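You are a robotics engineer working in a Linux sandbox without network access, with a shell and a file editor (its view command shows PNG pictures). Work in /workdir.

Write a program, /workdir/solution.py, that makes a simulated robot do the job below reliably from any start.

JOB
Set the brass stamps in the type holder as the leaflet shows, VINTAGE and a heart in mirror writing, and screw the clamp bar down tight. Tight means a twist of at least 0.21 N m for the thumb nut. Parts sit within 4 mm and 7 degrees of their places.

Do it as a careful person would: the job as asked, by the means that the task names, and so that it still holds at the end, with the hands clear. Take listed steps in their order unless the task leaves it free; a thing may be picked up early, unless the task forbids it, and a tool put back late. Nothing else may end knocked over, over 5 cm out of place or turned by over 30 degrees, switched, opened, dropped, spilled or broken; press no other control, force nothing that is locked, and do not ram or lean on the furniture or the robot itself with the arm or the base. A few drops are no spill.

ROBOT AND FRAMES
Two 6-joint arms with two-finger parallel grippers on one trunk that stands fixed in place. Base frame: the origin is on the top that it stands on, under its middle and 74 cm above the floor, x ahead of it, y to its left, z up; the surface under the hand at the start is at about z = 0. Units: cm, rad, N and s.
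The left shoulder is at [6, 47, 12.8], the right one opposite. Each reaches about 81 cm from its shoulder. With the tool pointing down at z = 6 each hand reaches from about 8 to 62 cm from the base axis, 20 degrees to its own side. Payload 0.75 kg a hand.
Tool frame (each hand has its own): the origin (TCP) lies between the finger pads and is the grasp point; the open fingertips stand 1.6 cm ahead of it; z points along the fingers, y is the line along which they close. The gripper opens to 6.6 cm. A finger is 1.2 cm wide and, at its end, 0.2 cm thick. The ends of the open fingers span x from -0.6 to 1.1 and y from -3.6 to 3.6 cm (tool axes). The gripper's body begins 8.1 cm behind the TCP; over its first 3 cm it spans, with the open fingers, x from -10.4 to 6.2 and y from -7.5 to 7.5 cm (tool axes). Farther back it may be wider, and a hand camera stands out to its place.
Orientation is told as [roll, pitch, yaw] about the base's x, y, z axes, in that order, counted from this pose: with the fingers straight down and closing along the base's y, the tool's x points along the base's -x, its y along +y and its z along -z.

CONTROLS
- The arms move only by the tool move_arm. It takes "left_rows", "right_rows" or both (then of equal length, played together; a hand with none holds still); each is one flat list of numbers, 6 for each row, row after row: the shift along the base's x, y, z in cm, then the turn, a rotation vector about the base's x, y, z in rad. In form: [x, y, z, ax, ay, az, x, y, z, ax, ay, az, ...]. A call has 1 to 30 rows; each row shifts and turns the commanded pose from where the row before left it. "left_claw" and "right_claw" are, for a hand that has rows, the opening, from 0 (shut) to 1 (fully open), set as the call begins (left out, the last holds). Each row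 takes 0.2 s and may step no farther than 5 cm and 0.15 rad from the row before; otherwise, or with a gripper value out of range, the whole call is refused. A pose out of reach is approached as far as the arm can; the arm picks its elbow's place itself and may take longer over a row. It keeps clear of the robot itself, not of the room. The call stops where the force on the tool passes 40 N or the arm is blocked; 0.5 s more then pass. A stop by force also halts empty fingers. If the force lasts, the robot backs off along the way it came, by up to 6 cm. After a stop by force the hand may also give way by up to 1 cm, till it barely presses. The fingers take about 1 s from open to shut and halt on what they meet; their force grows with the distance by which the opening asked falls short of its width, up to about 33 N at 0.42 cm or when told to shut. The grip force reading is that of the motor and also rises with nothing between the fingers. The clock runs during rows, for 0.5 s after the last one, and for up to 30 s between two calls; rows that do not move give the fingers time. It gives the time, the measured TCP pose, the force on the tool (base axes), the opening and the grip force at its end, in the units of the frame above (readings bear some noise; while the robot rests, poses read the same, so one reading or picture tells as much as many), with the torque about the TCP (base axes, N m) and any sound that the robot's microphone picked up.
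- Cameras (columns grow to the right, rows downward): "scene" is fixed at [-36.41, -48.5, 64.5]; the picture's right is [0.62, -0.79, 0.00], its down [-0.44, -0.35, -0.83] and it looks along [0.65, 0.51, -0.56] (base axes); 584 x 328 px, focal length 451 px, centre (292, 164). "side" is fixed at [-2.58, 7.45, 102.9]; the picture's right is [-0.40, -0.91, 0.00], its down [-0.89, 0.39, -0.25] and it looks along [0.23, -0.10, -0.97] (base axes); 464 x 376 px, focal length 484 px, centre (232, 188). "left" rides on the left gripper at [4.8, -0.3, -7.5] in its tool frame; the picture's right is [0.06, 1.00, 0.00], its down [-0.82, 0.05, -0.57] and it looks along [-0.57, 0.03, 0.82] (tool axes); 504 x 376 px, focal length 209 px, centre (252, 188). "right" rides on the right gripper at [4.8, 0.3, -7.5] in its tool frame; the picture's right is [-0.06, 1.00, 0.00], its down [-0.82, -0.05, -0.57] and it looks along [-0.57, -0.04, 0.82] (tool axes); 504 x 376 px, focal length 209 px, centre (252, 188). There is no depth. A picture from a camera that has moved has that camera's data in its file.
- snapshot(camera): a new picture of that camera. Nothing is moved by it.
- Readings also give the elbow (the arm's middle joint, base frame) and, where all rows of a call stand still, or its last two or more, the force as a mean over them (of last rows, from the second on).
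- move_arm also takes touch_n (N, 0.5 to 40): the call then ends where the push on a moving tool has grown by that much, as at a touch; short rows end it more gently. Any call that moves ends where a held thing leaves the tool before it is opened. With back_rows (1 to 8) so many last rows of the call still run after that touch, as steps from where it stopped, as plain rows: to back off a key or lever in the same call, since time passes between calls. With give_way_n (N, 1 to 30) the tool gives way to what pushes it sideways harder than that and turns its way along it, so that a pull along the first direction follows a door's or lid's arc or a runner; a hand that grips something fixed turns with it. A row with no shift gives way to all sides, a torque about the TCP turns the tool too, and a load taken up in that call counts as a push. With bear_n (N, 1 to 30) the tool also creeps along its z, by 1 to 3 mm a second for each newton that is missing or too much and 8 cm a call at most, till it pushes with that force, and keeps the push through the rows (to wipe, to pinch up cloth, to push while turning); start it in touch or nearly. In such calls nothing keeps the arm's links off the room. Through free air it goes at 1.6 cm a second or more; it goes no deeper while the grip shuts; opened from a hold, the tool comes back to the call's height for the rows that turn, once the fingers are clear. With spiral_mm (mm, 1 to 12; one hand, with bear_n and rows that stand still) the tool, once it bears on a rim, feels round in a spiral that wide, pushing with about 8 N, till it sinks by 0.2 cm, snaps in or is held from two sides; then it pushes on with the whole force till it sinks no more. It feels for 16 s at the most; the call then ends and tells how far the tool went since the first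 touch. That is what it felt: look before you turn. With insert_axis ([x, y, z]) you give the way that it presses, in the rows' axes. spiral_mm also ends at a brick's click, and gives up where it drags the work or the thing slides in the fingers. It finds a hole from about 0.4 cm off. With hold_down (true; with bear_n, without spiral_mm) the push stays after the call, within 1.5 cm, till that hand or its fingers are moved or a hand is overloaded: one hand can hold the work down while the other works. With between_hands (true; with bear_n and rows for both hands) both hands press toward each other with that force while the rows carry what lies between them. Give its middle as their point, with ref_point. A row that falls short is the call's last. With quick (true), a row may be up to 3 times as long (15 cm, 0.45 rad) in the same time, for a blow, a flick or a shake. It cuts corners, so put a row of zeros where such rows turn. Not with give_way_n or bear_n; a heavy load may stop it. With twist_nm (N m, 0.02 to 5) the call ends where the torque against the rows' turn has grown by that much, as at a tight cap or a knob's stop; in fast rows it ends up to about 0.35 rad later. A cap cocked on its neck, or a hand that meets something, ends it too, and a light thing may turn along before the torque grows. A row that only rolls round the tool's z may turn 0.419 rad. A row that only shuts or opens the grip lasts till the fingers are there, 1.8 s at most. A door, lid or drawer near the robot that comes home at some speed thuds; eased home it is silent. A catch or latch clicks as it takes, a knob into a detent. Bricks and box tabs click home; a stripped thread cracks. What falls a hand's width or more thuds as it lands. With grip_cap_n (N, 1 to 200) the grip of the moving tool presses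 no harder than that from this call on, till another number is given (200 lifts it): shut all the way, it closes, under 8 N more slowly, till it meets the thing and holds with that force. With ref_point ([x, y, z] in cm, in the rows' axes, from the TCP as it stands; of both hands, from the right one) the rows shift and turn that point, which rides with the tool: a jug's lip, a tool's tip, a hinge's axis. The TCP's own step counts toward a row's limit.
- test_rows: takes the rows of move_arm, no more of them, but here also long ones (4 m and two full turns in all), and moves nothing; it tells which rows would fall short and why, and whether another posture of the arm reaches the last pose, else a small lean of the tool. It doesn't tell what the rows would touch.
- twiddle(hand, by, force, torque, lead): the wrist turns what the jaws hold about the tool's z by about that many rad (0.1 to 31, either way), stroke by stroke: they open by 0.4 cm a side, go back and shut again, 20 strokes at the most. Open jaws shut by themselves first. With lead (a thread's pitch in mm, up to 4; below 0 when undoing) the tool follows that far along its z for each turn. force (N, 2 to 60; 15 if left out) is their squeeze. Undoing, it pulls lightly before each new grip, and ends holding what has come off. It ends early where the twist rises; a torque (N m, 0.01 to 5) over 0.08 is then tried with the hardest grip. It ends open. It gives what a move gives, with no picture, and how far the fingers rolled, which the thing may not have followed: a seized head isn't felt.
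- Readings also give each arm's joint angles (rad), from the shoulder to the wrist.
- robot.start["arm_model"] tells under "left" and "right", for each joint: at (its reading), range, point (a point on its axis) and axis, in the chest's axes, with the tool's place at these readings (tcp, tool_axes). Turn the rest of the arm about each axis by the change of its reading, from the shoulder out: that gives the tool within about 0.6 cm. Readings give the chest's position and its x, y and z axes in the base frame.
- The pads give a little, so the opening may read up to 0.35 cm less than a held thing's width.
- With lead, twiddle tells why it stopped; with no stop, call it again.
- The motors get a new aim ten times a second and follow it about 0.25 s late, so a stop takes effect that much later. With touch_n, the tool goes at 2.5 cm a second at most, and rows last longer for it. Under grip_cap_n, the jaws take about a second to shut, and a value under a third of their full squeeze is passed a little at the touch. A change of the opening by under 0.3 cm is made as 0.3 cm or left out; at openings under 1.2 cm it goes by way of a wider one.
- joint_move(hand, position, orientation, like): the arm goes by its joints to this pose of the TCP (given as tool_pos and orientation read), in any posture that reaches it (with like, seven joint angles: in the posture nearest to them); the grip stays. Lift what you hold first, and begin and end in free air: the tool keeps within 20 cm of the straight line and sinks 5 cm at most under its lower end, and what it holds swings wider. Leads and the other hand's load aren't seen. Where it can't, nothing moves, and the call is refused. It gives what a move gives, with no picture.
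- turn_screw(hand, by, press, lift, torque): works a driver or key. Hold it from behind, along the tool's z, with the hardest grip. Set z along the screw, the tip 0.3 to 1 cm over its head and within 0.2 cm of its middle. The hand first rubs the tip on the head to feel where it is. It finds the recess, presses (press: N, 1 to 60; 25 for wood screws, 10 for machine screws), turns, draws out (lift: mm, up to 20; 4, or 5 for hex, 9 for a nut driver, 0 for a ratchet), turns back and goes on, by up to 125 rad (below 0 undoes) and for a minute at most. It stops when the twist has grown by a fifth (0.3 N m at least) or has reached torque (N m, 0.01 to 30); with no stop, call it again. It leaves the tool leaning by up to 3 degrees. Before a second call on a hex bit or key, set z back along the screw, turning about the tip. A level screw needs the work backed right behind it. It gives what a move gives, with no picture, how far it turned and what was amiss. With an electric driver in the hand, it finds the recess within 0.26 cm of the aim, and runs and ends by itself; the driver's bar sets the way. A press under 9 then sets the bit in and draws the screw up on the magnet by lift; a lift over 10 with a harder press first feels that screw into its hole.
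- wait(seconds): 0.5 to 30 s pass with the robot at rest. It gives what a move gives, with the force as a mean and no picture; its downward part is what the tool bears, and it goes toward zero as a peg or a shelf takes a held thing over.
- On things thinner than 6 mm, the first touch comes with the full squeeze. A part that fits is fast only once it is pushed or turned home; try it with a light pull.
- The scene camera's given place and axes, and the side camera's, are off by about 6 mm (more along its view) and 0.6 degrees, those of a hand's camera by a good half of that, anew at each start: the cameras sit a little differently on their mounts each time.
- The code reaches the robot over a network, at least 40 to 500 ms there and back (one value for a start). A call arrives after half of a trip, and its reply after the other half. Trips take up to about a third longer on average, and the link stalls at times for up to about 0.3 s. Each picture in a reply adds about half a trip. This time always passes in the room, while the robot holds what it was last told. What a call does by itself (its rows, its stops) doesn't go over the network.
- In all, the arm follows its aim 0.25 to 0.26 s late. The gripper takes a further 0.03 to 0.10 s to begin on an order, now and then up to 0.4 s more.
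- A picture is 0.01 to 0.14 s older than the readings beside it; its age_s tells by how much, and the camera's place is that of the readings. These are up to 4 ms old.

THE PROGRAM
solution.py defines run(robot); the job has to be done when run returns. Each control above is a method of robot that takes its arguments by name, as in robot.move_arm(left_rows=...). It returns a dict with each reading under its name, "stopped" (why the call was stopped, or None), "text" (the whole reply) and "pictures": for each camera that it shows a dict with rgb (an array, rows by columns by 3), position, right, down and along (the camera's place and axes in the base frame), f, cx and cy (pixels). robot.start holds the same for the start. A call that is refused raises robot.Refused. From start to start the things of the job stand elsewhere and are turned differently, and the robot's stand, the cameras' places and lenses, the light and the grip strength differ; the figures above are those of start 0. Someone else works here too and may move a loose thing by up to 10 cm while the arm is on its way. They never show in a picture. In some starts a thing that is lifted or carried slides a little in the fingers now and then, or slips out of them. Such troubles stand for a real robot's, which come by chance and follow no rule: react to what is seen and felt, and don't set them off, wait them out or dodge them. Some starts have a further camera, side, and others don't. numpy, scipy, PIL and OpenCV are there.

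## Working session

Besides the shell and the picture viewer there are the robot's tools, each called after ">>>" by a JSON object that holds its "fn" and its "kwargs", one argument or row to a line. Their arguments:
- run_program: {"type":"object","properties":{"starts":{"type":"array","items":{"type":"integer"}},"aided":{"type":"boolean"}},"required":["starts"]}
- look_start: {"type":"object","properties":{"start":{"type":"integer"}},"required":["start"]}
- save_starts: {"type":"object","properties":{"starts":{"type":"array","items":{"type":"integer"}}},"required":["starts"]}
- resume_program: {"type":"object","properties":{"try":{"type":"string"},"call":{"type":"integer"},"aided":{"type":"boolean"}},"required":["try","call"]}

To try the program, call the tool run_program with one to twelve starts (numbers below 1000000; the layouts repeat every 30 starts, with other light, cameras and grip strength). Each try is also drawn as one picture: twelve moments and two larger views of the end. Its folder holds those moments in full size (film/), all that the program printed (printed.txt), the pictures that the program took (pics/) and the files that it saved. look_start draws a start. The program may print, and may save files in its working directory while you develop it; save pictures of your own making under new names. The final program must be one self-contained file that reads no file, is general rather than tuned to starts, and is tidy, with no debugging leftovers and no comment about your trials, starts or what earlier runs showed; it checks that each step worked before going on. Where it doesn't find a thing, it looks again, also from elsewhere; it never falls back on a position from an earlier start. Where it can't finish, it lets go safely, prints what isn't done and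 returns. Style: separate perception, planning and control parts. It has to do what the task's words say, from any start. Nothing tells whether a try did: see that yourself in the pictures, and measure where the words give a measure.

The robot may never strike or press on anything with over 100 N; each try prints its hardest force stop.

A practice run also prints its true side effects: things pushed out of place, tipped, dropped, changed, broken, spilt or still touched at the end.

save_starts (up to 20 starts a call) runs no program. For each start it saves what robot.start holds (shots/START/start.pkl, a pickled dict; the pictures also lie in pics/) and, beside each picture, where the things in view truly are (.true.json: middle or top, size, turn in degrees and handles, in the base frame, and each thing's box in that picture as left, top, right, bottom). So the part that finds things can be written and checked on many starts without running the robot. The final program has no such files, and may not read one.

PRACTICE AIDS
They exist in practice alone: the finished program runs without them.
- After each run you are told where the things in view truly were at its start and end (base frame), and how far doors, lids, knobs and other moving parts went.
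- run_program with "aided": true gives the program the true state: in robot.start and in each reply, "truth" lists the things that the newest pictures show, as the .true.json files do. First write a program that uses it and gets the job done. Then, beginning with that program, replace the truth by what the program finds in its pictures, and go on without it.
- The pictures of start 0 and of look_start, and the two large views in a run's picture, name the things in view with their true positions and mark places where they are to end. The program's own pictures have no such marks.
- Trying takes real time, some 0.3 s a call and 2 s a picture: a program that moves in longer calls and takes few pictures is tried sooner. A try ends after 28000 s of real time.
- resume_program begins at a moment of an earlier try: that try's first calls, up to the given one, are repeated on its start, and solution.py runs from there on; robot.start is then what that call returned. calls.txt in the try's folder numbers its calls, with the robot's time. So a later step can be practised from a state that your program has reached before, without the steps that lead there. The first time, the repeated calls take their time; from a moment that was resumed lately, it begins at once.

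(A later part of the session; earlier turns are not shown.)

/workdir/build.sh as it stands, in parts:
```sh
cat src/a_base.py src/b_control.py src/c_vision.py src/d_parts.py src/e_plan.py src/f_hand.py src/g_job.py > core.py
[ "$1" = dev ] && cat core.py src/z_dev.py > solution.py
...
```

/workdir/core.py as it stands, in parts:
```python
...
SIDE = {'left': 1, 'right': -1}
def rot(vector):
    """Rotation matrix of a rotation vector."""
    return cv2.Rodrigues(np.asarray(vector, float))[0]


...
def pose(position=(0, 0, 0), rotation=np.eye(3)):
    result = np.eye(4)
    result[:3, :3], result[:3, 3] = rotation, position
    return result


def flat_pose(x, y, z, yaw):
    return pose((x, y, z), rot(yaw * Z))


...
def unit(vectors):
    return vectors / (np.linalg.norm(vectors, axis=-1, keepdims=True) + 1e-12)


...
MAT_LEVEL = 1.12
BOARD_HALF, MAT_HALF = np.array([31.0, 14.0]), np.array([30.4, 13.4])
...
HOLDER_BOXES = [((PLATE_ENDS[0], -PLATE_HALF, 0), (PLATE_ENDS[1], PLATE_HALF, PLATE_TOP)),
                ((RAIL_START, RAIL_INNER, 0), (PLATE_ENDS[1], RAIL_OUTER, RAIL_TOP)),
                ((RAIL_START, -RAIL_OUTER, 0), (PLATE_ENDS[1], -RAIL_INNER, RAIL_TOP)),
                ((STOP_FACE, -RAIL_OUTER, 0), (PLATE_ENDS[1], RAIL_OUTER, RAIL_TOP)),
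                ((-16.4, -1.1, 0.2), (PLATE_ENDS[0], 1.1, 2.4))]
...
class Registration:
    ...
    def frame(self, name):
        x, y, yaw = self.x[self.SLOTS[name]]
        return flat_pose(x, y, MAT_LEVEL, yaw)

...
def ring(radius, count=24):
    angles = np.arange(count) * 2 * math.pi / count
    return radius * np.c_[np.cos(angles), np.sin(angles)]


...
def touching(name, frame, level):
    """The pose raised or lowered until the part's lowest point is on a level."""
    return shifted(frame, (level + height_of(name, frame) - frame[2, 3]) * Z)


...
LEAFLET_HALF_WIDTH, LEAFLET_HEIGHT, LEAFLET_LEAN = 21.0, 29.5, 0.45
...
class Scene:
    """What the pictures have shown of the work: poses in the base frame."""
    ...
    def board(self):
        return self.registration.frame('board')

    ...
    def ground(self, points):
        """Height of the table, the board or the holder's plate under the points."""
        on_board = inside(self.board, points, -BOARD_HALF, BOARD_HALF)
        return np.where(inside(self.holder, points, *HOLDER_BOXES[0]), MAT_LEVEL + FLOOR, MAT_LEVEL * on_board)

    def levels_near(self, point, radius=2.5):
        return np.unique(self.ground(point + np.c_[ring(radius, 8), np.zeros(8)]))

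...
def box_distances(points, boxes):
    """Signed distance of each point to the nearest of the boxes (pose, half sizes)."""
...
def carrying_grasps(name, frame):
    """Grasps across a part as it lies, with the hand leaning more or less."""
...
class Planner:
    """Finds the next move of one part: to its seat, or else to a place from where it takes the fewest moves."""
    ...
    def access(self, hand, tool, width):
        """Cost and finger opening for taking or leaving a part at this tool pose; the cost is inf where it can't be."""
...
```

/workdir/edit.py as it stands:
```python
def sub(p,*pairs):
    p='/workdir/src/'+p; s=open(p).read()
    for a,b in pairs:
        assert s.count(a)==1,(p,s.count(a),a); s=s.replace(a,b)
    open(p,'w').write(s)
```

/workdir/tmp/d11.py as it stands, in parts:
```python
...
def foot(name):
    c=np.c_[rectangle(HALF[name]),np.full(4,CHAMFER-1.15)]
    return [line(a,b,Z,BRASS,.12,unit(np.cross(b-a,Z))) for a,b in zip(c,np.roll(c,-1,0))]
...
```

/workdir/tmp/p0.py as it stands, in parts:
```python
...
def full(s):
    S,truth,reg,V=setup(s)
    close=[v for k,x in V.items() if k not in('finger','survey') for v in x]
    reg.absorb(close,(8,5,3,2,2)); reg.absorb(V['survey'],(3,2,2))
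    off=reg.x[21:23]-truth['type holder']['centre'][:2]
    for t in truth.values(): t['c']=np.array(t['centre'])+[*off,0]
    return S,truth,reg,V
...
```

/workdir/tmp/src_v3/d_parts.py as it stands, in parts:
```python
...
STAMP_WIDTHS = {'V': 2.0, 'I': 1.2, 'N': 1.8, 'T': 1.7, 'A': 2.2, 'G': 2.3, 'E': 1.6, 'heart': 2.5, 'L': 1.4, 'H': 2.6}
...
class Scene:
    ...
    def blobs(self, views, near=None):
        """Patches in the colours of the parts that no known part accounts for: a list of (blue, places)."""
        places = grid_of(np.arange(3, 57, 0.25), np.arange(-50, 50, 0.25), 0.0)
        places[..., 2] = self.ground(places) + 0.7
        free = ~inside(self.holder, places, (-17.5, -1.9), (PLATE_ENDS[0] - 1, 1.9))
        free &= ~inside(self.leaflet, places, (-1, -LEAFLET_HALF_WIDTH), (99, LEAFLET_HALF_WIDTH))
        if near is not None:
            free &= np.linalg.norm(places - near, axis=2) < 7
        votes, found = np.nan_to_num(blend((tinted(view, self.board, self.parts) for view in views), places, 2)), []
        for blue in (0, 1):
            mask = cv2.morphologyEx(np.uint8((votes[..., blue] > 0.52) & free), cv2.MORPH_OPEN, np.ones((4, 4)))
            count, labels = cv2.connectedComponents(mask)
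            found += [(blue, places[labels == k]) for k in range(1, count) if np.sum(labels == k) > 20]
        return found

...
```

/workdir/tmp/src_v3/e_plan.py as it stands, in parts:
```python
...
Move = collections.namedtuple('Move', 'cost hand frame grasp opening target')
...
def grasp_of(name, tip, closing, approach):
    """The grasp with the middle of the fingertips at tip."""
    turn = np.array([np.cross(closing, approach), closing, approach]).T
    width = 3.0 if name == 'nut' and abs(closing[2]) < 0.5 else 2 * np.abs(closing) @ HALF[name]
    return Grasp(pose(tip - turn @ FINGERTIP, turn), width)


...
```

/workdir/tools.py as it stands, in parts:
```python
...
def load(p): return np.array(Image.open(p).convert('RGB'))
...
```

View /workdir/runs/043_start473/film.png

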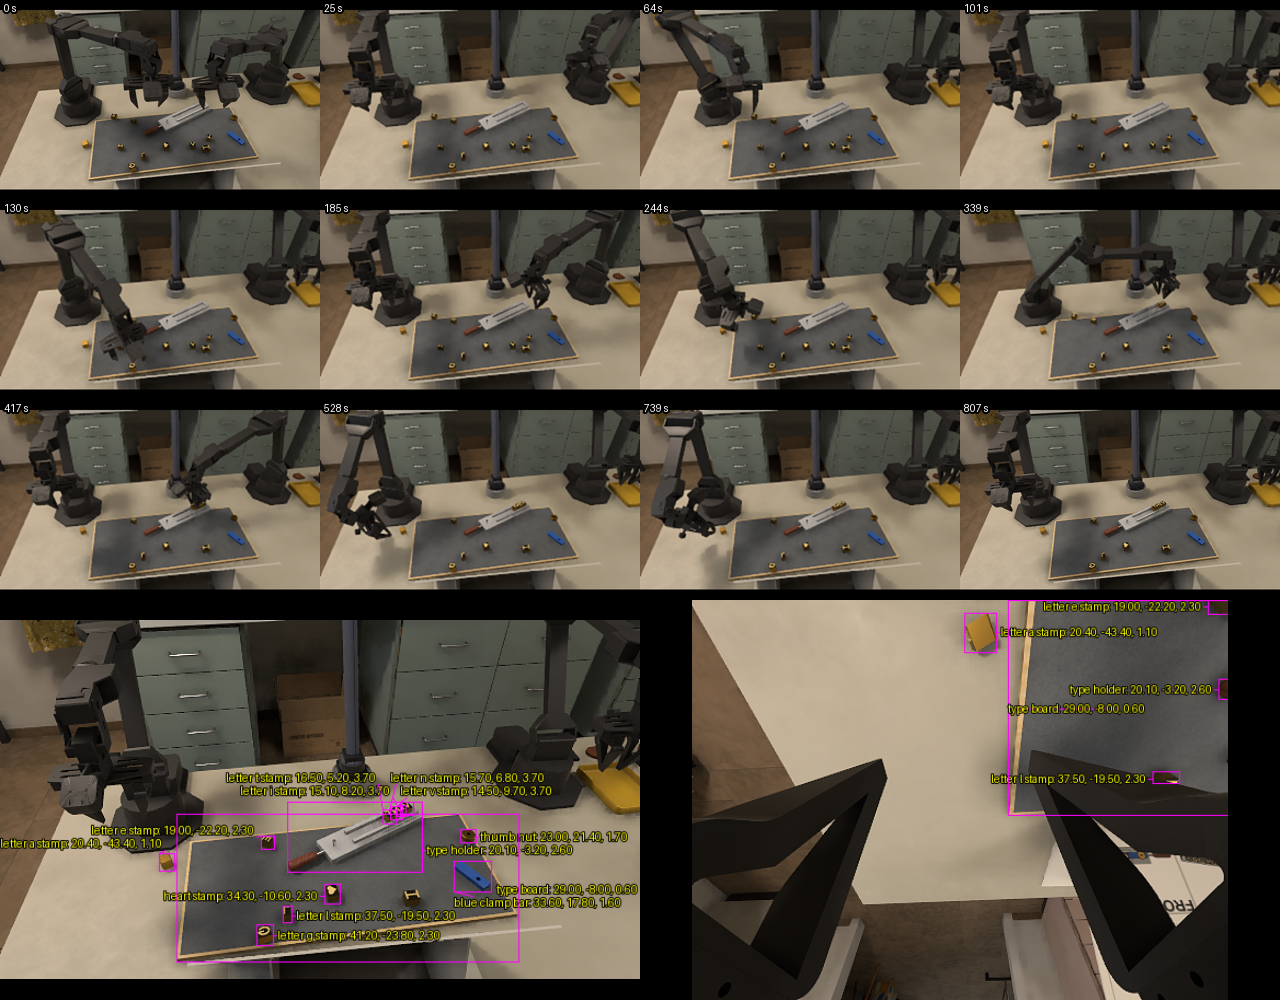

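```bash
cd /workdir && cat src/e_plan.py
```

```text
# ----------------------------------------------------------------------------------------------
# Planning: reach, clearance and paths
# ----------------------------------------------------------------------------------------------

JOINT_LOW = np.array([-2.9, -1.7, 0.56, -2.9, 0.25, -2.85])
JOINT_HIGH = np.array([2.9, 1.15, 2.95, 2.9, 2.08, 2.85])
TRAVEL_HEIGHT = 9.5


def box_surface(low, high, spacing):
    steps = [np.linspace(a, b, math.ceil((b - a) / spacing) + 1) for a, b in zip(low, high)]
    points = np.array(list(itertools.product(*steps)))
    return points[np.any((points == low) | (points == high), axis=1)]


def finger_points():
    depths = (0, 0.4, 0.8, 1.2, 1.7, 2.3, 3.0, 3.8, 4.6, 5.6, 6.6)
    return np.array([(x, y, 1.55 - depth) for depth in depths for y in (0.08 * depth, min(0.22 + 0.43 * depth, 2.6))
                     for x in np.linspace(-0.27 - 0.37 * depth, 0.83 + 0.21 * depth, 4)])


FINGER_POINTS = finger_points()
# Spheres (x, y, z, radius) that cover the gripper's body, its camera and the wrist.
HAND_SPHERES = np.vstack([np.c_[points, np.full(len(points), 0.6)] for points in (
    box_surface((-10.0, -2.6, -13.5), (5.8, 2.6, -8.5), 1.8), box_surface((-3.1, -7.1, -11.5), (3.1, 7.1, -6.6), 1.8))]
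    + [(4.8, 0, -8.3, 1.3), (0, 0, -16, 4.5), (0, 0, -20, 4.5)])


def box_distances(points, boxes):
    """Signed distance of each point to the nearest of the boxes (pose, half sizes)."""
    frames, halves = np.array([box[0] for box in boxes]), np.array([box[1] for box in boxes])

    def distances(places):
        local = frames[:, :3, :3].transpose(0, 2, 1) @ (places.T - frames[:, :3, 3:])
        beyond = np.abs(local) - halves[..., None]
        return np.sqrt((np.maximum(beyond, 0) ** 2).sum(1)) + np.minimum(beyond.max(1), 0)

    middle = points.mean(0, keepdims=True)
    rough = distances(middle)[:, 0]
    near = rough <= rough.min() + 2 * np.linalg.norm(points - middle, axis=1).max()
    frames, halves = frames[near], halves[near]
    return distances(points).min(0)


def clearance(tool, opening, boxes, load=None):
    """Least distance from the hand, and the points it carries, to the boxes."""
    fingers = np.vstack(both_fingers(FINGER_POINTS, opening) + ([] if load is None else [load]))
    body = box_distances(apply(tool, HAND_SPHERES[:, :3]), boxes) - HAND_SPHERES[:, 3]
    return min(box_distances(apply(tool, fingers), boxes).min(), body.min() - 0.4)


def reachable(hand, tool, slack=0.0):
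    """Whether the joints stay well inside their ranges; slack uses up some of that margin."""
    q = joint_angles(hand, tool)
    return bool(np.all((q > JOINT_LOW - slack) & (q < JOINT_HIGH + slack)))


def backed_off(tool, distance):
    return shifted(tool, -distance * tool[:3, 2])


def hovering(tool):
    """The pose above a grasp from which the hand looks at it and travels."""
    hover = backed_off(tool, 4.0)
    return shifted(hover, max(1.0, TRAVEL_HEIGHT - hover[2, 3]) * Z)


def route(hand, start, goal, opening, boxes, load=None):
    """A path of joint angles between two raised poses, by way of the room near the robot if need be."""
    def drawn_back(q):
        tool = forward(hand, q)
        return joint_angles(hand, tool_pose((min(tool[0, 3], 26), tool[1, 3], max(tool[2, 3], 13)),
                                            yaw=yaw_of(tool @ np.diag([-1, 1, -1, 1]))))

    best = (-np.inf, None)
    for stops in ([], [drawn_back(start)], [drawn_back(goal)], [drawn_back(start), drawn_back(goal)]):
        corners = [start] + stops + [goal]
        path = [q for a, b in zip(corners, corners[1:]) for q in joint_path(hand, a, b)]
        room = [clearance(forward(hand, q), opening, boxes, load) for q in [start] + path]
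        if min(room) > min(0.8, room[0] - 0.1, room[-1] - 0.1):
            return path
        best = max(best, (min(room), path), key=lambda entry: entry[0])
    return best[1]


def obstacles(scene, without=None):
    """Boxes (pose, half sizes) round all that the hand must keep clear of."""
    def box(frame, low, high):
        return frame @ pose(np.add(low, high) / 2), np.subtract(high, low) / 2

    boxes = [box(np.eye(4), (-50, -99, -9), (99, 99, 0)), box(scene.board, (*-BOARD_HALF, -9), (*BOARD_HALF, 0)),
             box(scene.holder, (STUD - 0.4, -0.4, 0), (STUD + 0.4, 0.4, STUD_TOP)),
             box(scene.leaflet, (-0.9, -LEAFLET_HALF_WIDTH - 0.6, -9),
                 (14, LEAFLET_HALF_WIDTH + 0.6, LEAFLET_HEIGHT + 1))]
    boxes += [box(scene.holder, *corners) for corners in HOLDER_BOXES]
    for yaw in np.arange(4) * math.pi / 4:
        boxes += [box(flat_pose(0, 0, 0, yaw), (-5.2, -2.2, 0), (5.2, 2.2, 16))]
        boxes += [box(flat_pose(*shoulder(hand)[:2], 0, yaw), (-10, -4, 0), (10, 4, 18)) for hand in SIDE]
    return (boxes + [(frame, HALF[name]) for name, frame in scene.parts.items() if name != without]
            + [(pose(spot), np.array([1.3, 1.3, 1.6])) for spot in scene.unknown])


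def strain(hand, tool):
    """Grows where the arm is stretched or the hand leans."""
    elbow = joint_angles(hand, tool)[2]
    return 4 * max(0.0, 1.05 - elbow) + 8 * max(0.0, 0.75 - elbow) + 2 * (1 + tool[2, 2])


def look_poses(point, boxes, count, hand, first_yaw):
    """A hand, if it can be the given one, and poses from which it sees a point closely from different sides."""
    options = []
    for side in SIDE:
        poses = []
        for yaw, pitch in itertools.product(first_yaw + np.arange(-4, 4) * math.pi / 4, (0, -0.3, 0.25, -0.55)):
            turn = tool_pose((0, 0, 0), 0, pitch, yaw)[:3, :3]
            tool = pose(point - turn @ (-3.6, 0, 5.6), turn)
            tool[2, 3] = max(tool[2, 3], 7.0)
            if reachable(side, tool) and reachable(side, hovering(tool)) and clearance(tool, FULL_OPENING, boxes) > 0.8:
                poses += [] if poses and poses[-1][0] == yaw else [(yaw, tool)]
        chosen = [poses[int(k * len(poses) / min(count, len(poses)))][1] for k in range(min(count, len(poses)))]
        chosen.sort(key=lambda tool: joint_angles(side, tool)[5])
        options.append((len(poses) + 0.5 * (side == hand), side, chosen))
    return max(options, key=lambda option: option[0])[1:]


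# ----------------------------------------------------------------------------------------------
# Planning: grasps, and the way of each part to its seat
# ----------------------------------------------------------------------------------------------

LINE = ('V', 'I', 'N', 'T', 'A', 'G', 'E', 'heart')
ORDER = LINE + ('bar', 'nut')
STUD, STUD_TOP, THREAD_PITCH = -5.5, 2.98, 0.125
SEATS = {name: pose((STOP_FACE - sum(STAMP_WIDTHS[other] for other in LINE[:k]) - HALF[name][0], 0, FLOOR + 1.15))
         for k, name in enumerate(LINE)}
SEATS.update(bar=pose((STUD - BAR_HOLE, 0, FLOOR + 0.5)), nut=pose((STUD, 0, FLOOR + 1.6)))

# A grasp is the tool's pose in the part's frame, and the width that it spans.
Grasp = collections.namedtuple('Grasp', 'tool width')
# The hand takes the part at `frame`, to its seat or, if there is a target, to that pose on the table.
Move = collections.namedtuple('Move', 'cost hand frame grasp opening target')
NO_MOVE = Move(np.inf, None, None, None, None, None)


def grasp_of(name, tip, closing, approach):
    """The grasp with the middle of the fingertips at tip."""
    turn = np.array([np.cross(closing, approach), closing, approach]).T
    width = 3.0 if name == 'nut' and abs(closing[2]) < 0.5 else 2 * np.abs(closing) @ HALF[name]
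    return Grasp(pose(tip - turn @ FINGERTIP, turn), width)


# For long strokes the nut lies on the wrist's axis. In the middle of the pads it takes more twist.
SPINNING_GRASP, FIRM_GRASP = (grasp_of('nut', (x, 0, -0.2), Y, -Z) for x in (-FINGERTIP[0], 0))


def twins(name, frame):
    """The poses of a part that look just like this one."""
    count = {'nut': 24, 'I': 2, 'N': 2}.get(name, 1)
    return [frame @ flat_pose(0, 0, 0, 2 * math.pi * k / count) for k in range(count)]


def setting_grasps(name):
    """Grasps with which a part goes into the holder: above the rails, and clear of the stamp before."""
    if name == 'nut':
        return [grasp_of(name, (-FINGERTIP[0], 0, z), Y, -Z) for z in (-0.33, -0.2)]
    if name == 'bar':
        tips = [(x, 0, z) for x in (-0.5, -2.0, 0.6) for z in (-0.28, -0.1)]
    else:
        tips = [(min(0, HALF[name][0] - 0.95), 0, 0.1)]
    return [grasp_of(name, tip, closing, -Z) for tip in tips for closing in (Y, -Y)]


def carrying_grasps(name, frame):
    """Grasps across a part as it lies, with the hand leaning more or less."""
    closings = [rot(yaw * Z) @ Y for yaw in np.arange(12) * math.pi / 6] if name == 'nut' else [Y, -Y]
    closings += [X, -X] if name in STAMP_WIDTHS else [Z, -Z]
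    depths, grasps = (0.3, -0.1) if name in STAMP_WIDTHS else (0.3, 0.15), []
    for closing in closings:
        if abs(frame[2, :3] @ closing) < 0.7:
            down = unit(closing * (frame[2, :3] @ closing) - frame[2, :3])
            approaches = [rot(closing * lean) @ down for lean in np.radians(np.arange(-50, 51, 10))]
            grasps += [grasp_of(name, depth * approach, closing, approach)
                       for approach in approaches for depth in depths]
    return grasps


def is_seated(scene, name):
    """Whether a part is known to be in its place in the holder; the nut may be at any height on the stud."""
    if name not in scene.parts:
        return False
    misses = [difference(SEATS[name], inverse(scene.holder) @ twin) for twin in twins(name, scene.parts[name])]
    limits = (0.35, 0.35, 0.9, 0.15, 0.15, 0.15) if name == 'nut' else (0.35, 0.3, 0.3, 0.1, 0.1, 0.11)
    return any(np.all(np.abs(miss) < limits) for miss in misses)


def next_part(scene):
    """The part to be moved next, and whether only to get it out of the way. None once all are seated."""
    open_parts = list(itertools.dropwhile(lambda name: is_seated(scene, name), ORDER))
    if not open_parts:
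        return None, False
    in_the_way = [name for name, frame in scene.parts.items() if (name in open_parts[1:] or name not in ORDER)
                  and inside(scene.holder, frame[:3, 3], (STUD - 3, -3), (STOP_FACE + 1, 3))]
    if in_the_way:
        return max(in_the_way, key=lambda name: scene.parts[name][2, 3]), True
    return open_parts[0], False


def nut_tool(hand, holder, grasp_tool, height, roll):
    """The tool pose that holds the nut on the stud's axis at a height, with the wrist at this roll."""
    def turned(angle):
        return holder @ flat_pose(STUD, 0, height, angle) @ grasp_tool
    return turned(joint_angles(hand, turned(0))[5] - roll)


def screwing_range(hand, tool, boxes):
    """The longest stretch of the wrist's roll over which the hand is free, with the tool in this place."""
    def is_free(roll):
        rolled = forward(hand, [*joint_angles(hand, tool)[:5], roll])
        return reachable(hand, rolled) and clearance(backed_off(rolled, 0.6), 4.0, boxes) > 0.3

    stretches = [list(rolls) for free, rolls in itertools.groupby(np.linspace(-2.75, 2.75, 23), is_free) if free]
    return max(((rolls[0], rolls[-1]) for rolls in stretches), key=np.ptp, default=(0, 0))


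class Planner:
    """Finds the next move of one part: to its seat, or else to a place from where it takes the fewest moves."""

    def __init__(self, scene, name, least_room=0.1):
        self.scene, self.name, self.least_room = scene, name, least_room
        self.boxes = obstacles(scene, name)
        self.spots, self.ways = self.free_spots(), {}
        self.seat_costs = [{hand: self.seat_cost(hand, grasp) for hand in SIDE} for grasp in setting_grasps(name)]

    def free_spots(self):
        """Roomy places on the mat or the table, with a cost for each; some that both hands reach are among them."""
        places = grid_of(np.arange(13, 42, 1.0), np.arange(-40, 41, 1.0), 0.0).reshape(-1, 3)
        places[:, 2] = self.scene.ground(places)
        to_edge = np.abs((np.abs(apply(inverse(self.scene.board), places)[:, :2]) - BOARD_HALF).max(1))
        room = np.minimum(box_distances(places + 1.1 * Z, self.boxes[2:]), to_edge + 1.5) - HALF[self.name].max()
        costs = 0.5 * np.maximum(5 - room, 0) + 0.3 * (places[:, 2] == 0) + 0.02 * np.abs(places[:, 0] - 25)
        costs[room <= 1.5] = np.inf
        spots = []
        for limit in (7, 7, 7, 7, 14, 14, 40, 40, 40, 40):
            near = np.where(np.abs(places[:, 1]) <= limit, costs + 0.02 * np.abs(places[:, 1]), np.inf)
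            if near.min() < np.inf:
                spots.append((near.min(), places[near.argmin()]))
                costs[np.linalg.norm(places - spots[-1][1], axis=1) < (4 if limit < 40 else 12)] = np.inf
        return spots

    def access(self, hand, tool, width):
        """Cost and finger opening for taking or leaving a part at this tool pose; the cost is inf where it can't be."""
        if tool[2, 2] < -0.55 and reachable(hand, tool) and reachable(hand, hovering(tool)):
            best, shut_room = (np.inf, None), clearance(tool, width, self.boxes)
            for gap, cost in ((0.9, 0.0), (0.45, 0.3)):
                room = shut_room
                for at in (tool, backed_off(tool, 1.3), backed_off(tool, 3), hovering(tool)):
                    if room > self.least_room:
                        room = min(room, clearance(at, width + 2 * gap, self.boxes))
                if room > self.least_room:
                    best = min(best, (cost + 3 * max(0.0, 0.4 - room) + strain(hand, tool), width + 2 * gap))
            return best
        return np.inf, None

    def seat_cost(self, hand, grasp):
        tool = self.scene.holder @ SEATS[self.name] @ grasp.tool
        if self.name == 'nut':
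            stroke = np.ptp(screwing_range(hand, tool, self.boxes))
            return 0.3 * (5.5 - stroke) + 2 * strain(hand, tool) if stroke > 1.5 else np.inf
        free = (reachable(hand, tool) and reachable(hand, hovering(tool))
                and clearance(backed_off(tool, 1.2), 3.4, self.boxes) > 0.2)
        return (5 if self.name == 'bar' else 2) * strain(hand, tool) if free else np.inf

    def direct(self, frame, enough=-1.0):
        """The best move from this pose straight to the seat, or the first that is good enough."""
        best = NO_MOVE
        for rank, (grasp, seat_costs) in enumerate(zip(setting_grasps(self.name), self.seat_costs)):
            for twin, hand in itertools.product(twins(self.name, frame), SIDE):
                if seat_costs[hand] < best.cost and best.cost > enough:
                    cost, opening = self.access(hand, twin @ grasp.tool, grasp.width)
                    cost += seat_costs[hand] + 0.04 * rank + 0.03 * abs(joint_angles(hand, twin @ grasp.tool)[5])
                    best = min(best, Move(cost, hand, twin, grasp, opening, None), key=lambda move: move.cost)
        return best if best.hand else None

    def targets(self, frame, stood_up):
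        """Poses in which to leave the part: (cost, pose at release, pose once it has settled)."""
        upper = upper_axis(frame)
        uppers = [Z] if stood_up else [X, -X, Y, -Y] if upper[2] < 0 else [upper]
        for upper, (cost, spot), step in itertools.product(uppers, self.spots, range(12)):
            turn, yaw = righting(frame[:3, :3] @ upper), rot(step * math.pi / 6 * Z)
            settled = touching(self.name, pose(spot, yaw @ rot(turn) @ frame[:3, :3]), spot[2])
            # A part that is let go a little short of level falls into place by itself.
            for short in (0, 0.2) if self.name in STAMP_WIDTHS else (0, 0.25, 0.95):
                if short == 0 or short < np.linalg.norm(turn) - 0.1:
                    released = pose(spot, yaw @ rot(turn - short * unit(turn)) @ frame[:3, :3])
                    yield cost + 2 * short, touching(self.name, released, spot[2]), settled

    def way(self, frame, moves):
        """The first of at most so many moves from a pose to the seat."""
        key = (moves, *frame.round(1).ravel())
        if key not in self.ways:
            self.ways[key] = self.direct(frame, 1.5) if moves == 1 else self.relay(frame, self.picks(frame), moves)
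        return self.ways[key]

    def picks(self, frame):
        found = [(*self.access(hand, frame @ grasp.tool, grasp.width), hand, grasp, depth)
                 for hand in SIDE for depth, grasp in zip(itertools.cycle((0, 0.3)), carrying_grasps(self.name, frame))]
        return [Move(cost + shallow, hand, frame, grasp, opening, None)
                for cost, opening, hand, grasp, shallow in found if cost < np.inf]

    def relay(self, frame, picks, moves):
        """The best of the picks, with a target from which the remaining moves, if any, lead to the seat."""
        targets = [*self.targets(frame, True), *([] if moves == 2 else self.targets(frame, False))]
        options = [(pick.cost + cost + 2 * (1 + released[2, :3] @ pick.grasp.tool[:3, 2]), pick, released, settled)
                   for pick in picks for cost, released, settled in targets
                   if released[2, :3] @ pick.grasp.tool[:3, 2] < -0.55]
        best, good_ones = NO_MOVE, 0
        for least, pick, released, settled in sorted(options, key=lambda option: option[0]):
            if least > best.cost or good_ones == (12 if moves < 3 else 4):
                break
            tool = released @ pick.grasp.tool
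            cost = self.access(pick.hand, tool, pick.grasp.width)[0]
            onward = cost < np.inf and (pick if moves == 1 else self.way(settled, moves - 1))
            if onward:
                turning = abs(joint_angles(pick.hand, tool)[5] - joint_angles(pick.hand, frame @ pick.grasp.tool)[5])
                cost += least - 2 * (1 + tool[2, 2]) + 0.05 * turning + onward.cost
                best = min(best, pick._replace(cost=cost, target=released), key=lambda move: move.cost)
                good_ones += moves != 2 or onward.cost < 1.5
        return best if best.hand else None

    def place_for(self, hand, frame, grasp):
        """A pose in which to leave the part that a hand holds: level if that can be, else as it sits in the fingers."""
        move = self.relay(frame, [Move(0.0, hand, frame, grasp, None, None)], 1)
        if move:
            return move.target
        for height, (_, spot), yaw in itertools.product((0, 0.4, 0.8, 1.5), self.spots, (0, -1, 1)):
            turn = tool_pose(spot, yaw=yaw)[:3, :3] @ grasp.tool[:3, :3].T
            target = touching(self.name, pose(spot, turn), spot[2] + height)
            if self.access(hand, target @ grasp.tool, grasp.width)[0] < np.inf:
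                return target
        return None

    def next_move(self, aside=False):
        frame = self.scene.parts[self.name]
        if aside:
            return self.relay(frame, self.picks(frame), 1)
        move, picks = self.direct(frame), None
        for moves in (2, 3, 4):
            if move is None or move.cost > 2.5 and moves == 2:
                picks = self.picks(frame) if picks is None else picks
                other = self.relay(frame, picks, moves)
                move = other if move is None or other and other.cost + 1.5 < move.cost else move
        return move
```

```bash
cd /workdir && cat > tmp/h25.py <<'E'
import sys,json; sys.path.insert(0,'/workdir')
import numpy as np, cv2
from core import ring
tiles=[]
for cam,sh in (('scene',47),('side',47),('side',-47)):
    im=cv2.imread(f'start0/pics/000_{cam}.png'); J=json.load(open(f'start0/pics/000_{cam}.json'))
    R=np.array([J['right'],J['down'],J['along']]); 
    def pr(P):
        l=(np.array(P)-J['position'])@R.T; return l[...,:2]/l[...,2:]*J['f']+[J['cx'],J['cy']]
    c=pr([6,sh,8]).astype(int); k=5
    pad=np.pad(im,((200,200),(200,200),(0,0))); o=c-60
    t=cv2.resize(np.clip(pad[o[1]+200:o[1]+320,o[0]+200:o[0]+320]*1.8,0,255).astype(np.uint8),None,fx=k,fy=k,interpolation=cv2.INTER_CUBIC)
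    for r,z,col in ((10.5,0.5,(0,255,0)),(7,2,(0,255,255)),(7,7.5,(255,0,255)),(7,15,(255,255,0))):
        for p in pr(np.c_[ring(r,36)+[6,sh],np.full(36,z)]): cv2.circle(t,tuple(int(v) for v in (p-o)*k),2,col,-1)
    tiles.append(t)
cv2.imwrite('tmp/foot.png',np.hstack(tiles))
E
./py tmp/h25.py; ls runs/043_start473/film | head -20; ls runs/043_start473/pics | tail -4; sed -n '/^class Registration/,/def absorb/p' src/c_vision.py
```

```text
00_0s.png
01_25s.png
02_64s.png
03_101s.png
04_130s.png
05_185s.png
06_244s.png
07_339s.png
08_417s.png
09_528s.png
10_739s.png
11_807s.png
442_right.json
442_right.png
445_right.json
445_right.png
class Registration:
    """Joint estimate of the board, the holder and what each arm's readings miss.

    For an arm the unknowns are six joint offsets and a turn of its camera about the fingertips;
    for the board and the holder x, y and yaw. Each picture also gets a small pose error of its own.
    """
    SLOTS = {'left': slice(0, 9), 'right': slice(9, 18), 'board': slice(18, 21), 'holder': slice(21, 24)}
    ARM_SPREAD = [0.03, 0.02, 0.02, 0.06, 0.05, 0.06, 0.008, 0.008, 0.008]
    PICTURE_SPREAD = np.array([0.06, 0.06, 0.06, 0.003, 0.003, 0.003])

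    def __init__(self):
        self.mounts = {}
        self.x = np.zeros(24)
        information = np.diag(np.array(self.ARM_SPREAD * 2 + [3, 3, 0.1] * 2) ** -2.0)
        for hand, side in SIDE.items():
            # The readings are off by degrees in direction, but only by millimetres in place.
            tool, axes, joints = arm_frames(hand, joint_angles(hand, tool_pose((30, 15 * side, 10))))
            rows = np.zeros((3, 24))
            rows[:, self.SLOTS[hand]][:, :6] = np.cross(axes, tool[:3, 3] - joints).T
            information += rows.T @ rows / 0.5 ** 2
        self.covariance = np.linalg.inv(information)

    def offsets(self, hand):
        return self.x[self.SLOTS[hand]][:6]

    def frame(self, name):
        x, y, yaw = self.x[self.SLOTS[name]]
        return flat_pose(x, y, MAT_LEVEL, yaw)

    def restarted(self, views, board, holder):
        """A new estimate from pictures of the whole table, given a rough x, y and yaw of board and holder."""
        result = copy.deepcopy(self)
        result.x[18:] = *board, *holder
        result.covariance[18:, 18:] += np.diag([3, 3, 0.1] * 2) ** 2
        result.absorb(views, (24, 24, 16, 16, 10, 10, 6, 6, 4, 3, 2, 2))
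        return result

    def loosen(self, hand, spread):
        """Allow for the arm's errors having changed a little, and the holder having shifted by about this much."""
        self.covariance[self.SLOTS[hand], self.SLOTS[hand]] += np.eye(9) * 0.0004 ** 2
        self.covariance[self.SLOTS['holder'], self.SLOTS['holder']] += np.diag([spread, spread, spread / 12]) ** 2

    def place(self, view, error=np.zeros(6)):
        """Set the view's poses of tool, camera and holder. Returns how the camera moves with the arm's unknowns."""
        values = self.x[self.SLOTS[view.hand]]
        tool, axes, joints = arm_frames(view.hand, view.q + values[:6])
        pivot = apply(tool, FINGERTIP)
        view.tool, view.holder = twisted(tool, error, pivot), self.frame('holder')
        view.camera = view.tool @ twisted(self.mounts[view.hand], np.r_[0, 0, 0, values[6:]], FINGERTIP)
        return np.block([[np.cross(axes, pivot - joints).T, np.zeros((3, 3))], [axes.T, tool[:3, :3]]])

    def equations(self, view, error, radius):
        """Normal equations of one picture in the 24 unknowns and its own error."""
        by_arm = self.place(view, error)
        matrix = np.diag(np.r_[np.zeros(24), self.PICTURE_SPREAD ** -2.0])
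        vector = np.r_[np.zeros(24), -error / self.PICTURE_SPREAD ** 2]
        view.support = {}
        for name, edges in (FINE_EDGES if radius < 5 else COARSE_EDGES).items():
            frame = self.frame(name)
            points, slope, offset, expected = match_edges(view, edges, frame, radius)
            view.support[name] = (int(np.sum(np.abs(offset) < 1)), expected)
            rows = np.zeros((len(offset), 30))
            rows[:, 24:] = -twist_rows(points, slope, apply(view.tool, FINGERTIP))
            rows[:, self.SLOTS[view.hand]] = rows[:, 24:] @ by_arm
            rows[:, self.SLOTS[name]] = twist_rows(points, slope, frame[:3, 3])[:, [0, 1, 5]]
            weighted = rows.T * edge_weights(offset, radius) / 3
            matrix, vector = matrix + weighted @ rows, vector + weighted @ offset
        return matrix, vector

    def absorb(self, views, radii):
```

View /workdir/tmp/foot.png

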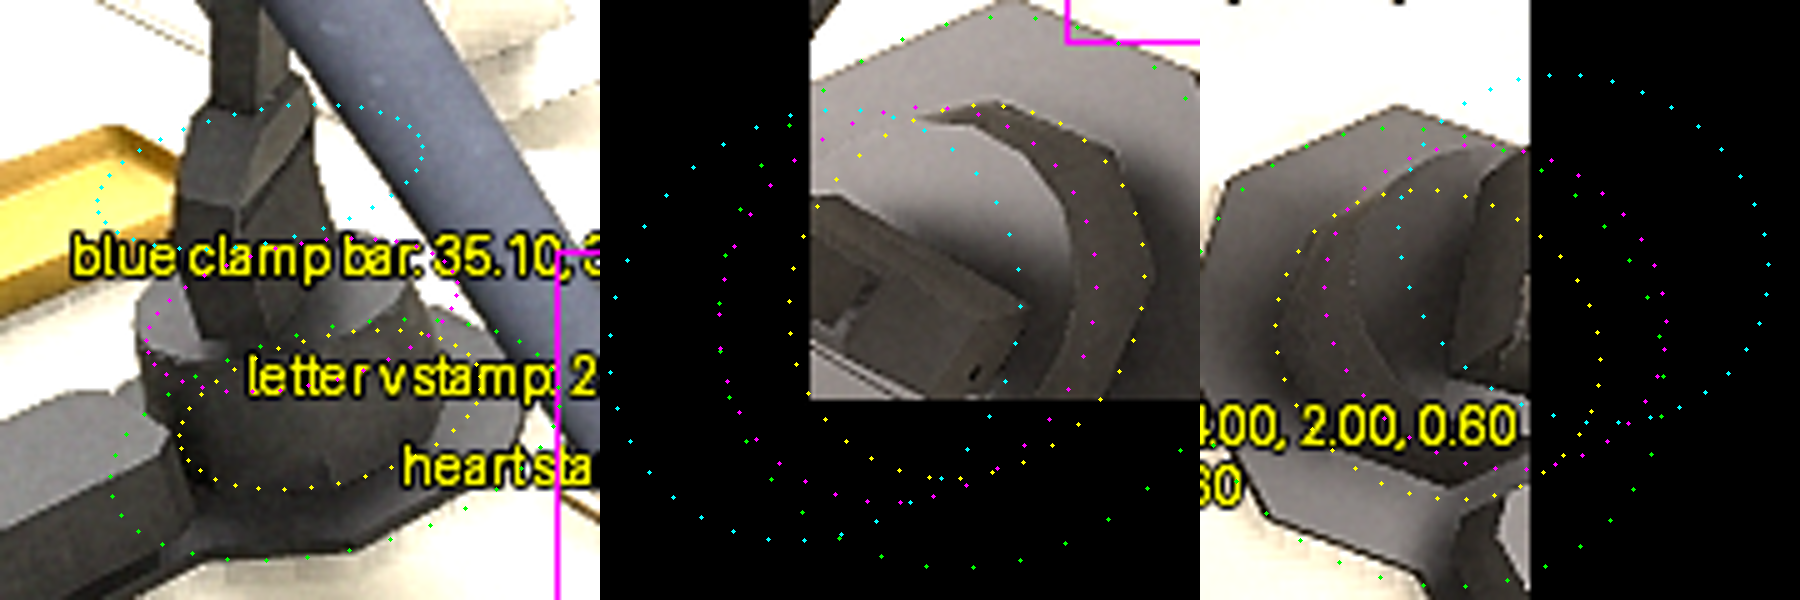

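```bash
cd /workdir && cat > tmp/h26.py <<'E'
"""coverage of picks over the table"""
import sys,time; sys.path.insert(0,'/workdir')
import numpy as np
import core; from core import *
def scene(bx=29,by=-8,h=(20.1,-3.2,114)):
    sc=Scene(); sc.registration.x[18:]=bx,by,-np.pi/2,h[0],h[1],np.radians(h[2])
    sc.leaflet=sc.board@flat_pose(0,BOARD_HALF[1]+4,-MAT_LEVEL,math.pi/2)@pose(rotation=rot(LEAFLET_LEAN*Y))
    return sc
def can_pick(P,frame):
    for hand in SIDE:
        for g in carrying_grasps(P.name,frame):
            if P.access(hand,frame@g.tool,g.width)[0]<np.inf: return True
    return False
if __name__=='__main__':
    sc=scene(); name=sys.argv[1]; lying=int(sys.argv[2]); P=Planner(sc,name,least_room=-0.2)
    ys=range(-53,2,3)
    print('    '+''.join('%4d'%y for y in ys))
    for x in (3,6,9,12,15,18,21,24,27,48,51,54):
        s='%3d '%x
        for y in ys:
            p=np.array([x,y,0.]); 
            if np.hypot(x-6,y+47)<11.5 or np.hypot(x,y)<6.5 or len(sc.levels_near(p,1.2))>1 or box_distances(p[None]+Z,P.boxes[2:4+len(HOLDER_BOXES)])[0]<1.5: s+='   -'; continue
            n=0
            for yaw in np.arange(6)*np.pi/(6 if lying else 12):
                f=touching(name,pose(p,rot(yaw*Z)@rot(lying*np.pi/2*X)),float(sc.ground(p)))
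                n+=not can_pick(P,f)
            s+='%4s'%(n or '.')
        print(s,flush=True)
E
(time ./py tmp/h26.py A 1) 2>&1 | grep -v '^$' | head -14 > /tmp/c1.txt & ./py tmp/h26.py A 0 > /tmp/c0.txt; wait; cat /tmp/c1.txt /tmp/c0.txt
```

```text
     -53 -50 -47 -44 -41 -38 -35 -32 -29 -26 -23 -20 -17 -14 -11  -8  -5  -2   1
  3    -   -   -   -   -   -   2   2   .   .   .   .   .   .   1   2   -   -   -
  6    -   -   -   -   -   -   3   1   .   .   .   .   .   .   1   1   3   -   -
  9    -   -   -   -   -   -   2   2   .   .   .   .   .   .   .   .   1   2   1
 12    -   -   -   -   -   -   2   .   .   .   .   .   .   .   .   .   .   .   1
 15    -   -   -   -   -   -   -   -   -   -   -   -   -   -   -   -   -   -   -
 18    2   2   3   2   2   -   .   .   .   .   .   .   .   .   .   -   -   -   -
 21    .   2   1   2   .   -   .   .   .   .   .   .   .   .   -   -   -   -   -
 24    .   .   .   .   .   -   .   .   .   .   .   .   -   -   -   -   -   -   .
 27    .   .   .   .   .   -   .   .   .   .   .   .   -   -   .   -   .   .   .
 48    .   .   .   .   .   .   .   1   -   -   -   -   -   -   -   -   -   -   -
 51    .   .   .   .   .   .   1   2   -   -   -   -   -   -   -   -   -   -   -
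 54    .   .   .   .   .   .   2   2   -   -   -   -   -   -   -   -   -   -   -
real	0m7.653s
     -53 -50 -47 -44 -41 -38 -35 -32 -29 -26 -23 -20 -17 -14 -11  -8  -5  -2   1
  3    -   -   -   -   -   -   .   .   .   .   .   .   .   .   .   .   -   -   -
  6    -   -   -   -   -   -   .   .   .   .   .   .   .   .   .   .   .   -   -
  9    -   -   -   -   -   -   .   .   .   .   .   .   .   .   .   .   .   .   .
 12    -   -   -   -   -   -   .   .   .   .   .   .   .   .   .   .   .   .   .
 15    -   -   -   -   -   -   -   -   -   -   -   -   -   -   -   -   -   -   -
 18    .   .   .   .   .   -   .   .   .   .   .   .   .   .   .   -   -   -   -
 21    .   .   .   .   .   -   .   .   .   .   .   .   .   .   -   -   -   -   -
 24    .   .   .   .   .   -   .   .   .   .   .   .   -   -   -   -   -   -   .
 27    .   .   .   .   .   -   .   .   .   .   .   .   -   -   .   -   .   .   .
 48    .   .   .   .   .   .   .   .   -   -   -   -   -   -   -   -   -   -   -
 51    .   .   .   .   .   .   .   .   -   -   -   -   -   -   -   -   -   -   -
 54    .   .   .   .   .   .   .   .   -   -   -   -   -   -   -   -   -   -   -
```

```bash
cd /workdir && cat > tmp/e52.py <<'E'
import sys; sys.path.insert(0,'/workdir')
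from edit import sub
sub('e_plan.py',
('''    """Grasps across a part as it lies, with the hand leaning more or less."""
    closings = [rot(yaw * Z) @ Y for yaw in np.arange(12) * math.pi / 6] if name == 'nut' else [Y, -Y]
    closings += [X, -X] if name in STAMP_WIDTHS else [Z, -Z]
    depths, grasps = (0.3, -0.1) if name in STAMP_WIDTHS else (0.3, 0.15), []
    for closing in closings:
        if abs(frame[2, :3] @ closing) < 0.7:
            down = unit(closing * (frame[2, :3] @ closing) - frame[2, :3])
            approaches = [rot(closing * lean) @ down for lean in np.radians(np.arange(-50, 51, 10))]
            grasps += [grasp_of(name, depth * approach, closing, approach)
                       for approach in approaches for depth in depths]
    return grasps
''','''    """Grasps across a part as it lies, with the hand leaning more or less. The less secure ones have a cost."""
    is_stamp = name in STAMP_WIDTHS
    closings = [rot(yaw * Z) @ Y for yaw in np.arange(12) * math.pi / 6] if name == 'nut' else [Y, -Y]
    for closing in closings + [X, -X] * is_stamp + [Z, -Z]:
        if abs(frame[2, :3] @ closing) < 0.7:
            down, on_letter = unit(closing * (frame[2, :3] @ closing) - frame[2, :3]), is_stamp * abs(closing[2])
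            for approach in [rot(closing * lean) @ down for lean in np.radians(np.arange(-50, 51, 10))]:
                for cost, depth in ((0, 0.3), (0.3, -0.1 if is_stamp else 0.15)):
                    yield cost + on_letter, grasp_of(name, depth * approach, closing, approach)
'''),
('''        found = [(*self.access(hand, frame @ grasp.tool, grasp.width), hand, grasp, depth)
                 for hand in SIDE for depth, grasp in zip(itertools.cycle((0, 0.3)), carrying_grasps(self.name, frame))]
        return [Move(cost + shallow, hand, frame, grasp, opening, None)
                for cost, opening, hand, grasp, shallow in found if cost < np.inf]
''','''        found = [(*self.access(hand, frame @ grasp.tool, grasp.width), hand, grasp, risk)
                 for hand in SIDE for risk, grasp in carrying_grasps(self.name, frame)]
        return [Move(cost + risk, hand, frame, grasp, opening, None)
                for cost, opening, hand, grasp, risk in found if cost < np.inf]
'''))
sub('d_parts.py',('np.arange(3, 57, 0.25), np.arange(-50, 50, 0.25)','np.arange(0, 57, 0.25), np.arange(-54, 50, 0.25)'))
E
./py tmp/e52.py && sh build.sh dev && sed -i 's/for g in carrying_grasps/for _,g in carrying_grasps/' tmp/h26.py && ./py tmp/h26.py A 1; grep -nE "^ *(32[0-9]|33[0-9])\b" runs/043_start473/calls.txt | cut -c1-130 | head -20; head -3 runs/043_start473/calls.txt | cut -c1-200; tail -2 runs/043_start473/calls.txt | cut -c1-200
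```

```text
     -53 -50 -47 -44 -41 -38 -35 -32 -29 -26 -23 -20 -17 -14 -11  -8  -5  -2   1
  3    -   -   -   -   -   -   .   .   .   .   .   .   .   .   .   .   -   -   -
  6    -   -   -   -   -   -   .   .   .   .   .   .   .   .   .   .   .   -   -
  9    -   -   -   -   -   -   .   .   .   .   .   .   .   .   .   .   .   .   .
 12    -   -   -   -   -   -   .   .   .   .   .   .   .   .   .   .   .   .   .
 15    -   -   -   -   -   -   -   -   -   -   -   -   -   -   -   -   -   -   -
 18    .   .   .   .   .   -   .   .   .   .   .   .   .   .   .   -   -   -   -
 21    .   .   .   .   .   -   .   .   .   .   .   .   .   .   -   -   -   -   -
 24    .   .   .   .   .   -   .   .   .   .   .   .   -   -   -   -   -   -   .
 27    .   .   .   .   .   -   .   .   .   .   .   .   -   -   .   -   .   .   .
 48    .   .   .   .   .   .   .   .   -   -   -   -   -   -   -   -   -   -   -
 51    .   .   .   .   .   .   .   .   -   -   -   -   -   -   -   -   -   -   -
 54    .   .   .   .   .   .   .   .   -   -   -   -   -   -   -   -   -   -   -
320:320 551.7 s snapshot
321:321 558.3 s move_arm
322:322 562.1 s move_arm
323:323 562.1 s snapshot
324:324 563.4 s move_arm
325:325 570.6 s move_arm
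326:326 574.3 s move_arm
327:327 574.4 s snapshot
328:328 581.0 s move_arm
329:329 585.2 s move_arm
330:330 585.2 s snapshot
331:331 586.4 s move_arm
332:332 593.8 s move_arm
333:333 597.5 s move_arm
334:334 597.6 s snapshot
335:335 604.2 s move_arm
336:336 608.0 s move_arm
337:337 608.1 s snapshot
338:338 609.3 s move_arm
339:339 616.6 s move_arm
1 3.8 s move_arm
2 7.3 s move_arm
3 9.7 s move_arm
398 801.5 s move_arm
399 806.9 s move_arm
```

>>> {"fn": "resume_program", "kwargs": {
  "try": "043_start473",
  "call": 399,
  "aided": true
}}

```text
start 473: the program ran to its end; ended at 2210 s after 900 calls; force stops 0; side effects: none; picture: runs/044_start473/film.png
truly, at the start (base frame, cm): type holder middle [20.1, -3.2, 2.6], turned 114.0 degrees; letter v stamp middle [35.3, -0.5, 2.3], turned 86.0 degrees; letter i stamp middle [32.2, -27.7, 2.3], turned -15.0 degrees; letter n stamp middle [15.1, -30.4, 2.3], turned 157.0 degrees; letter t stamp middle [32.7, 6.9, 2.3], turned -123.0 degrees; letter a stamp middle [27.7, -41.6, 1.1], turned 12.0 degrees; letter g stamp middle [41.2, -23.8, 2.3], turned 102.0 degrees; letter e stamp middle [19.0, -22.2, 2.3], turned 146.0 degrees; heart stamp middle [34.3, -10.6, 2.3], turned -174.0 degrees; blue clamp bar middle [33.6, 17.8, 1.6], turned -151.0 degrees; thumb nut middle [23.0, 21.4, 1.7], turned 69.0 degrees; letter h stamp middle [37.5, 4.0, 2.3], turned -90.0 degrees; letter l stamp middle [37.5, -19.5, 2.3], turned -94.0 degrees; type board middle [29.0, -8.0, 0.6], turned -90.0 degrees; leaflet middle [54.2, -9.6, 13.3], turned -92.0 degrees
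truly, at the end (base frame, cm): type holder middle [20.2, -3.0, 2.6], turned 114.0 degrees; letter v stamp middle [14.6, 9.8, 3.7], turned 114.0 degrees; letter i stamp middle [15.2, 8.3, 3.7], turned -66.0 degrees; letter n stamp middle [15.8, 6.9, 3.7], turned 114.0 degrees; letter t stamp middle [16.6, 5.3, 3.7], turned 114.0 degrees; letter a stamp middle [17.3, 3.5, 3.7], turned 114.0 degrees; letter g stamp middle [18.2, 1.5, 3.7], turned 114.0 degrees; letter e stamp middle [18.9, -0.3, 3.7], turned 114.0 degrees; heart stamp middle [19.8, -2.1, 3.7], turned 114.0 degrees; blue clamp bar middle [21.8, -6.7, 3.0], turned 114.0 degrees; thumb nut middle [22.4, -8.1, 4.1], turned -27.0 degrees; letter l stamp middle [37.5, -19.5, 2.3], turned -94.0 degrees; type board middle [29.0, -8.0, 0.6], turned -90.0 degrees
[129] Setback: something lies where A was to be put down
[427] Setback: something lies where bar was to be put down
[548] Setback: bar has tipped in the fingers
[900] Done: the line is set and the clamp is tight.
```

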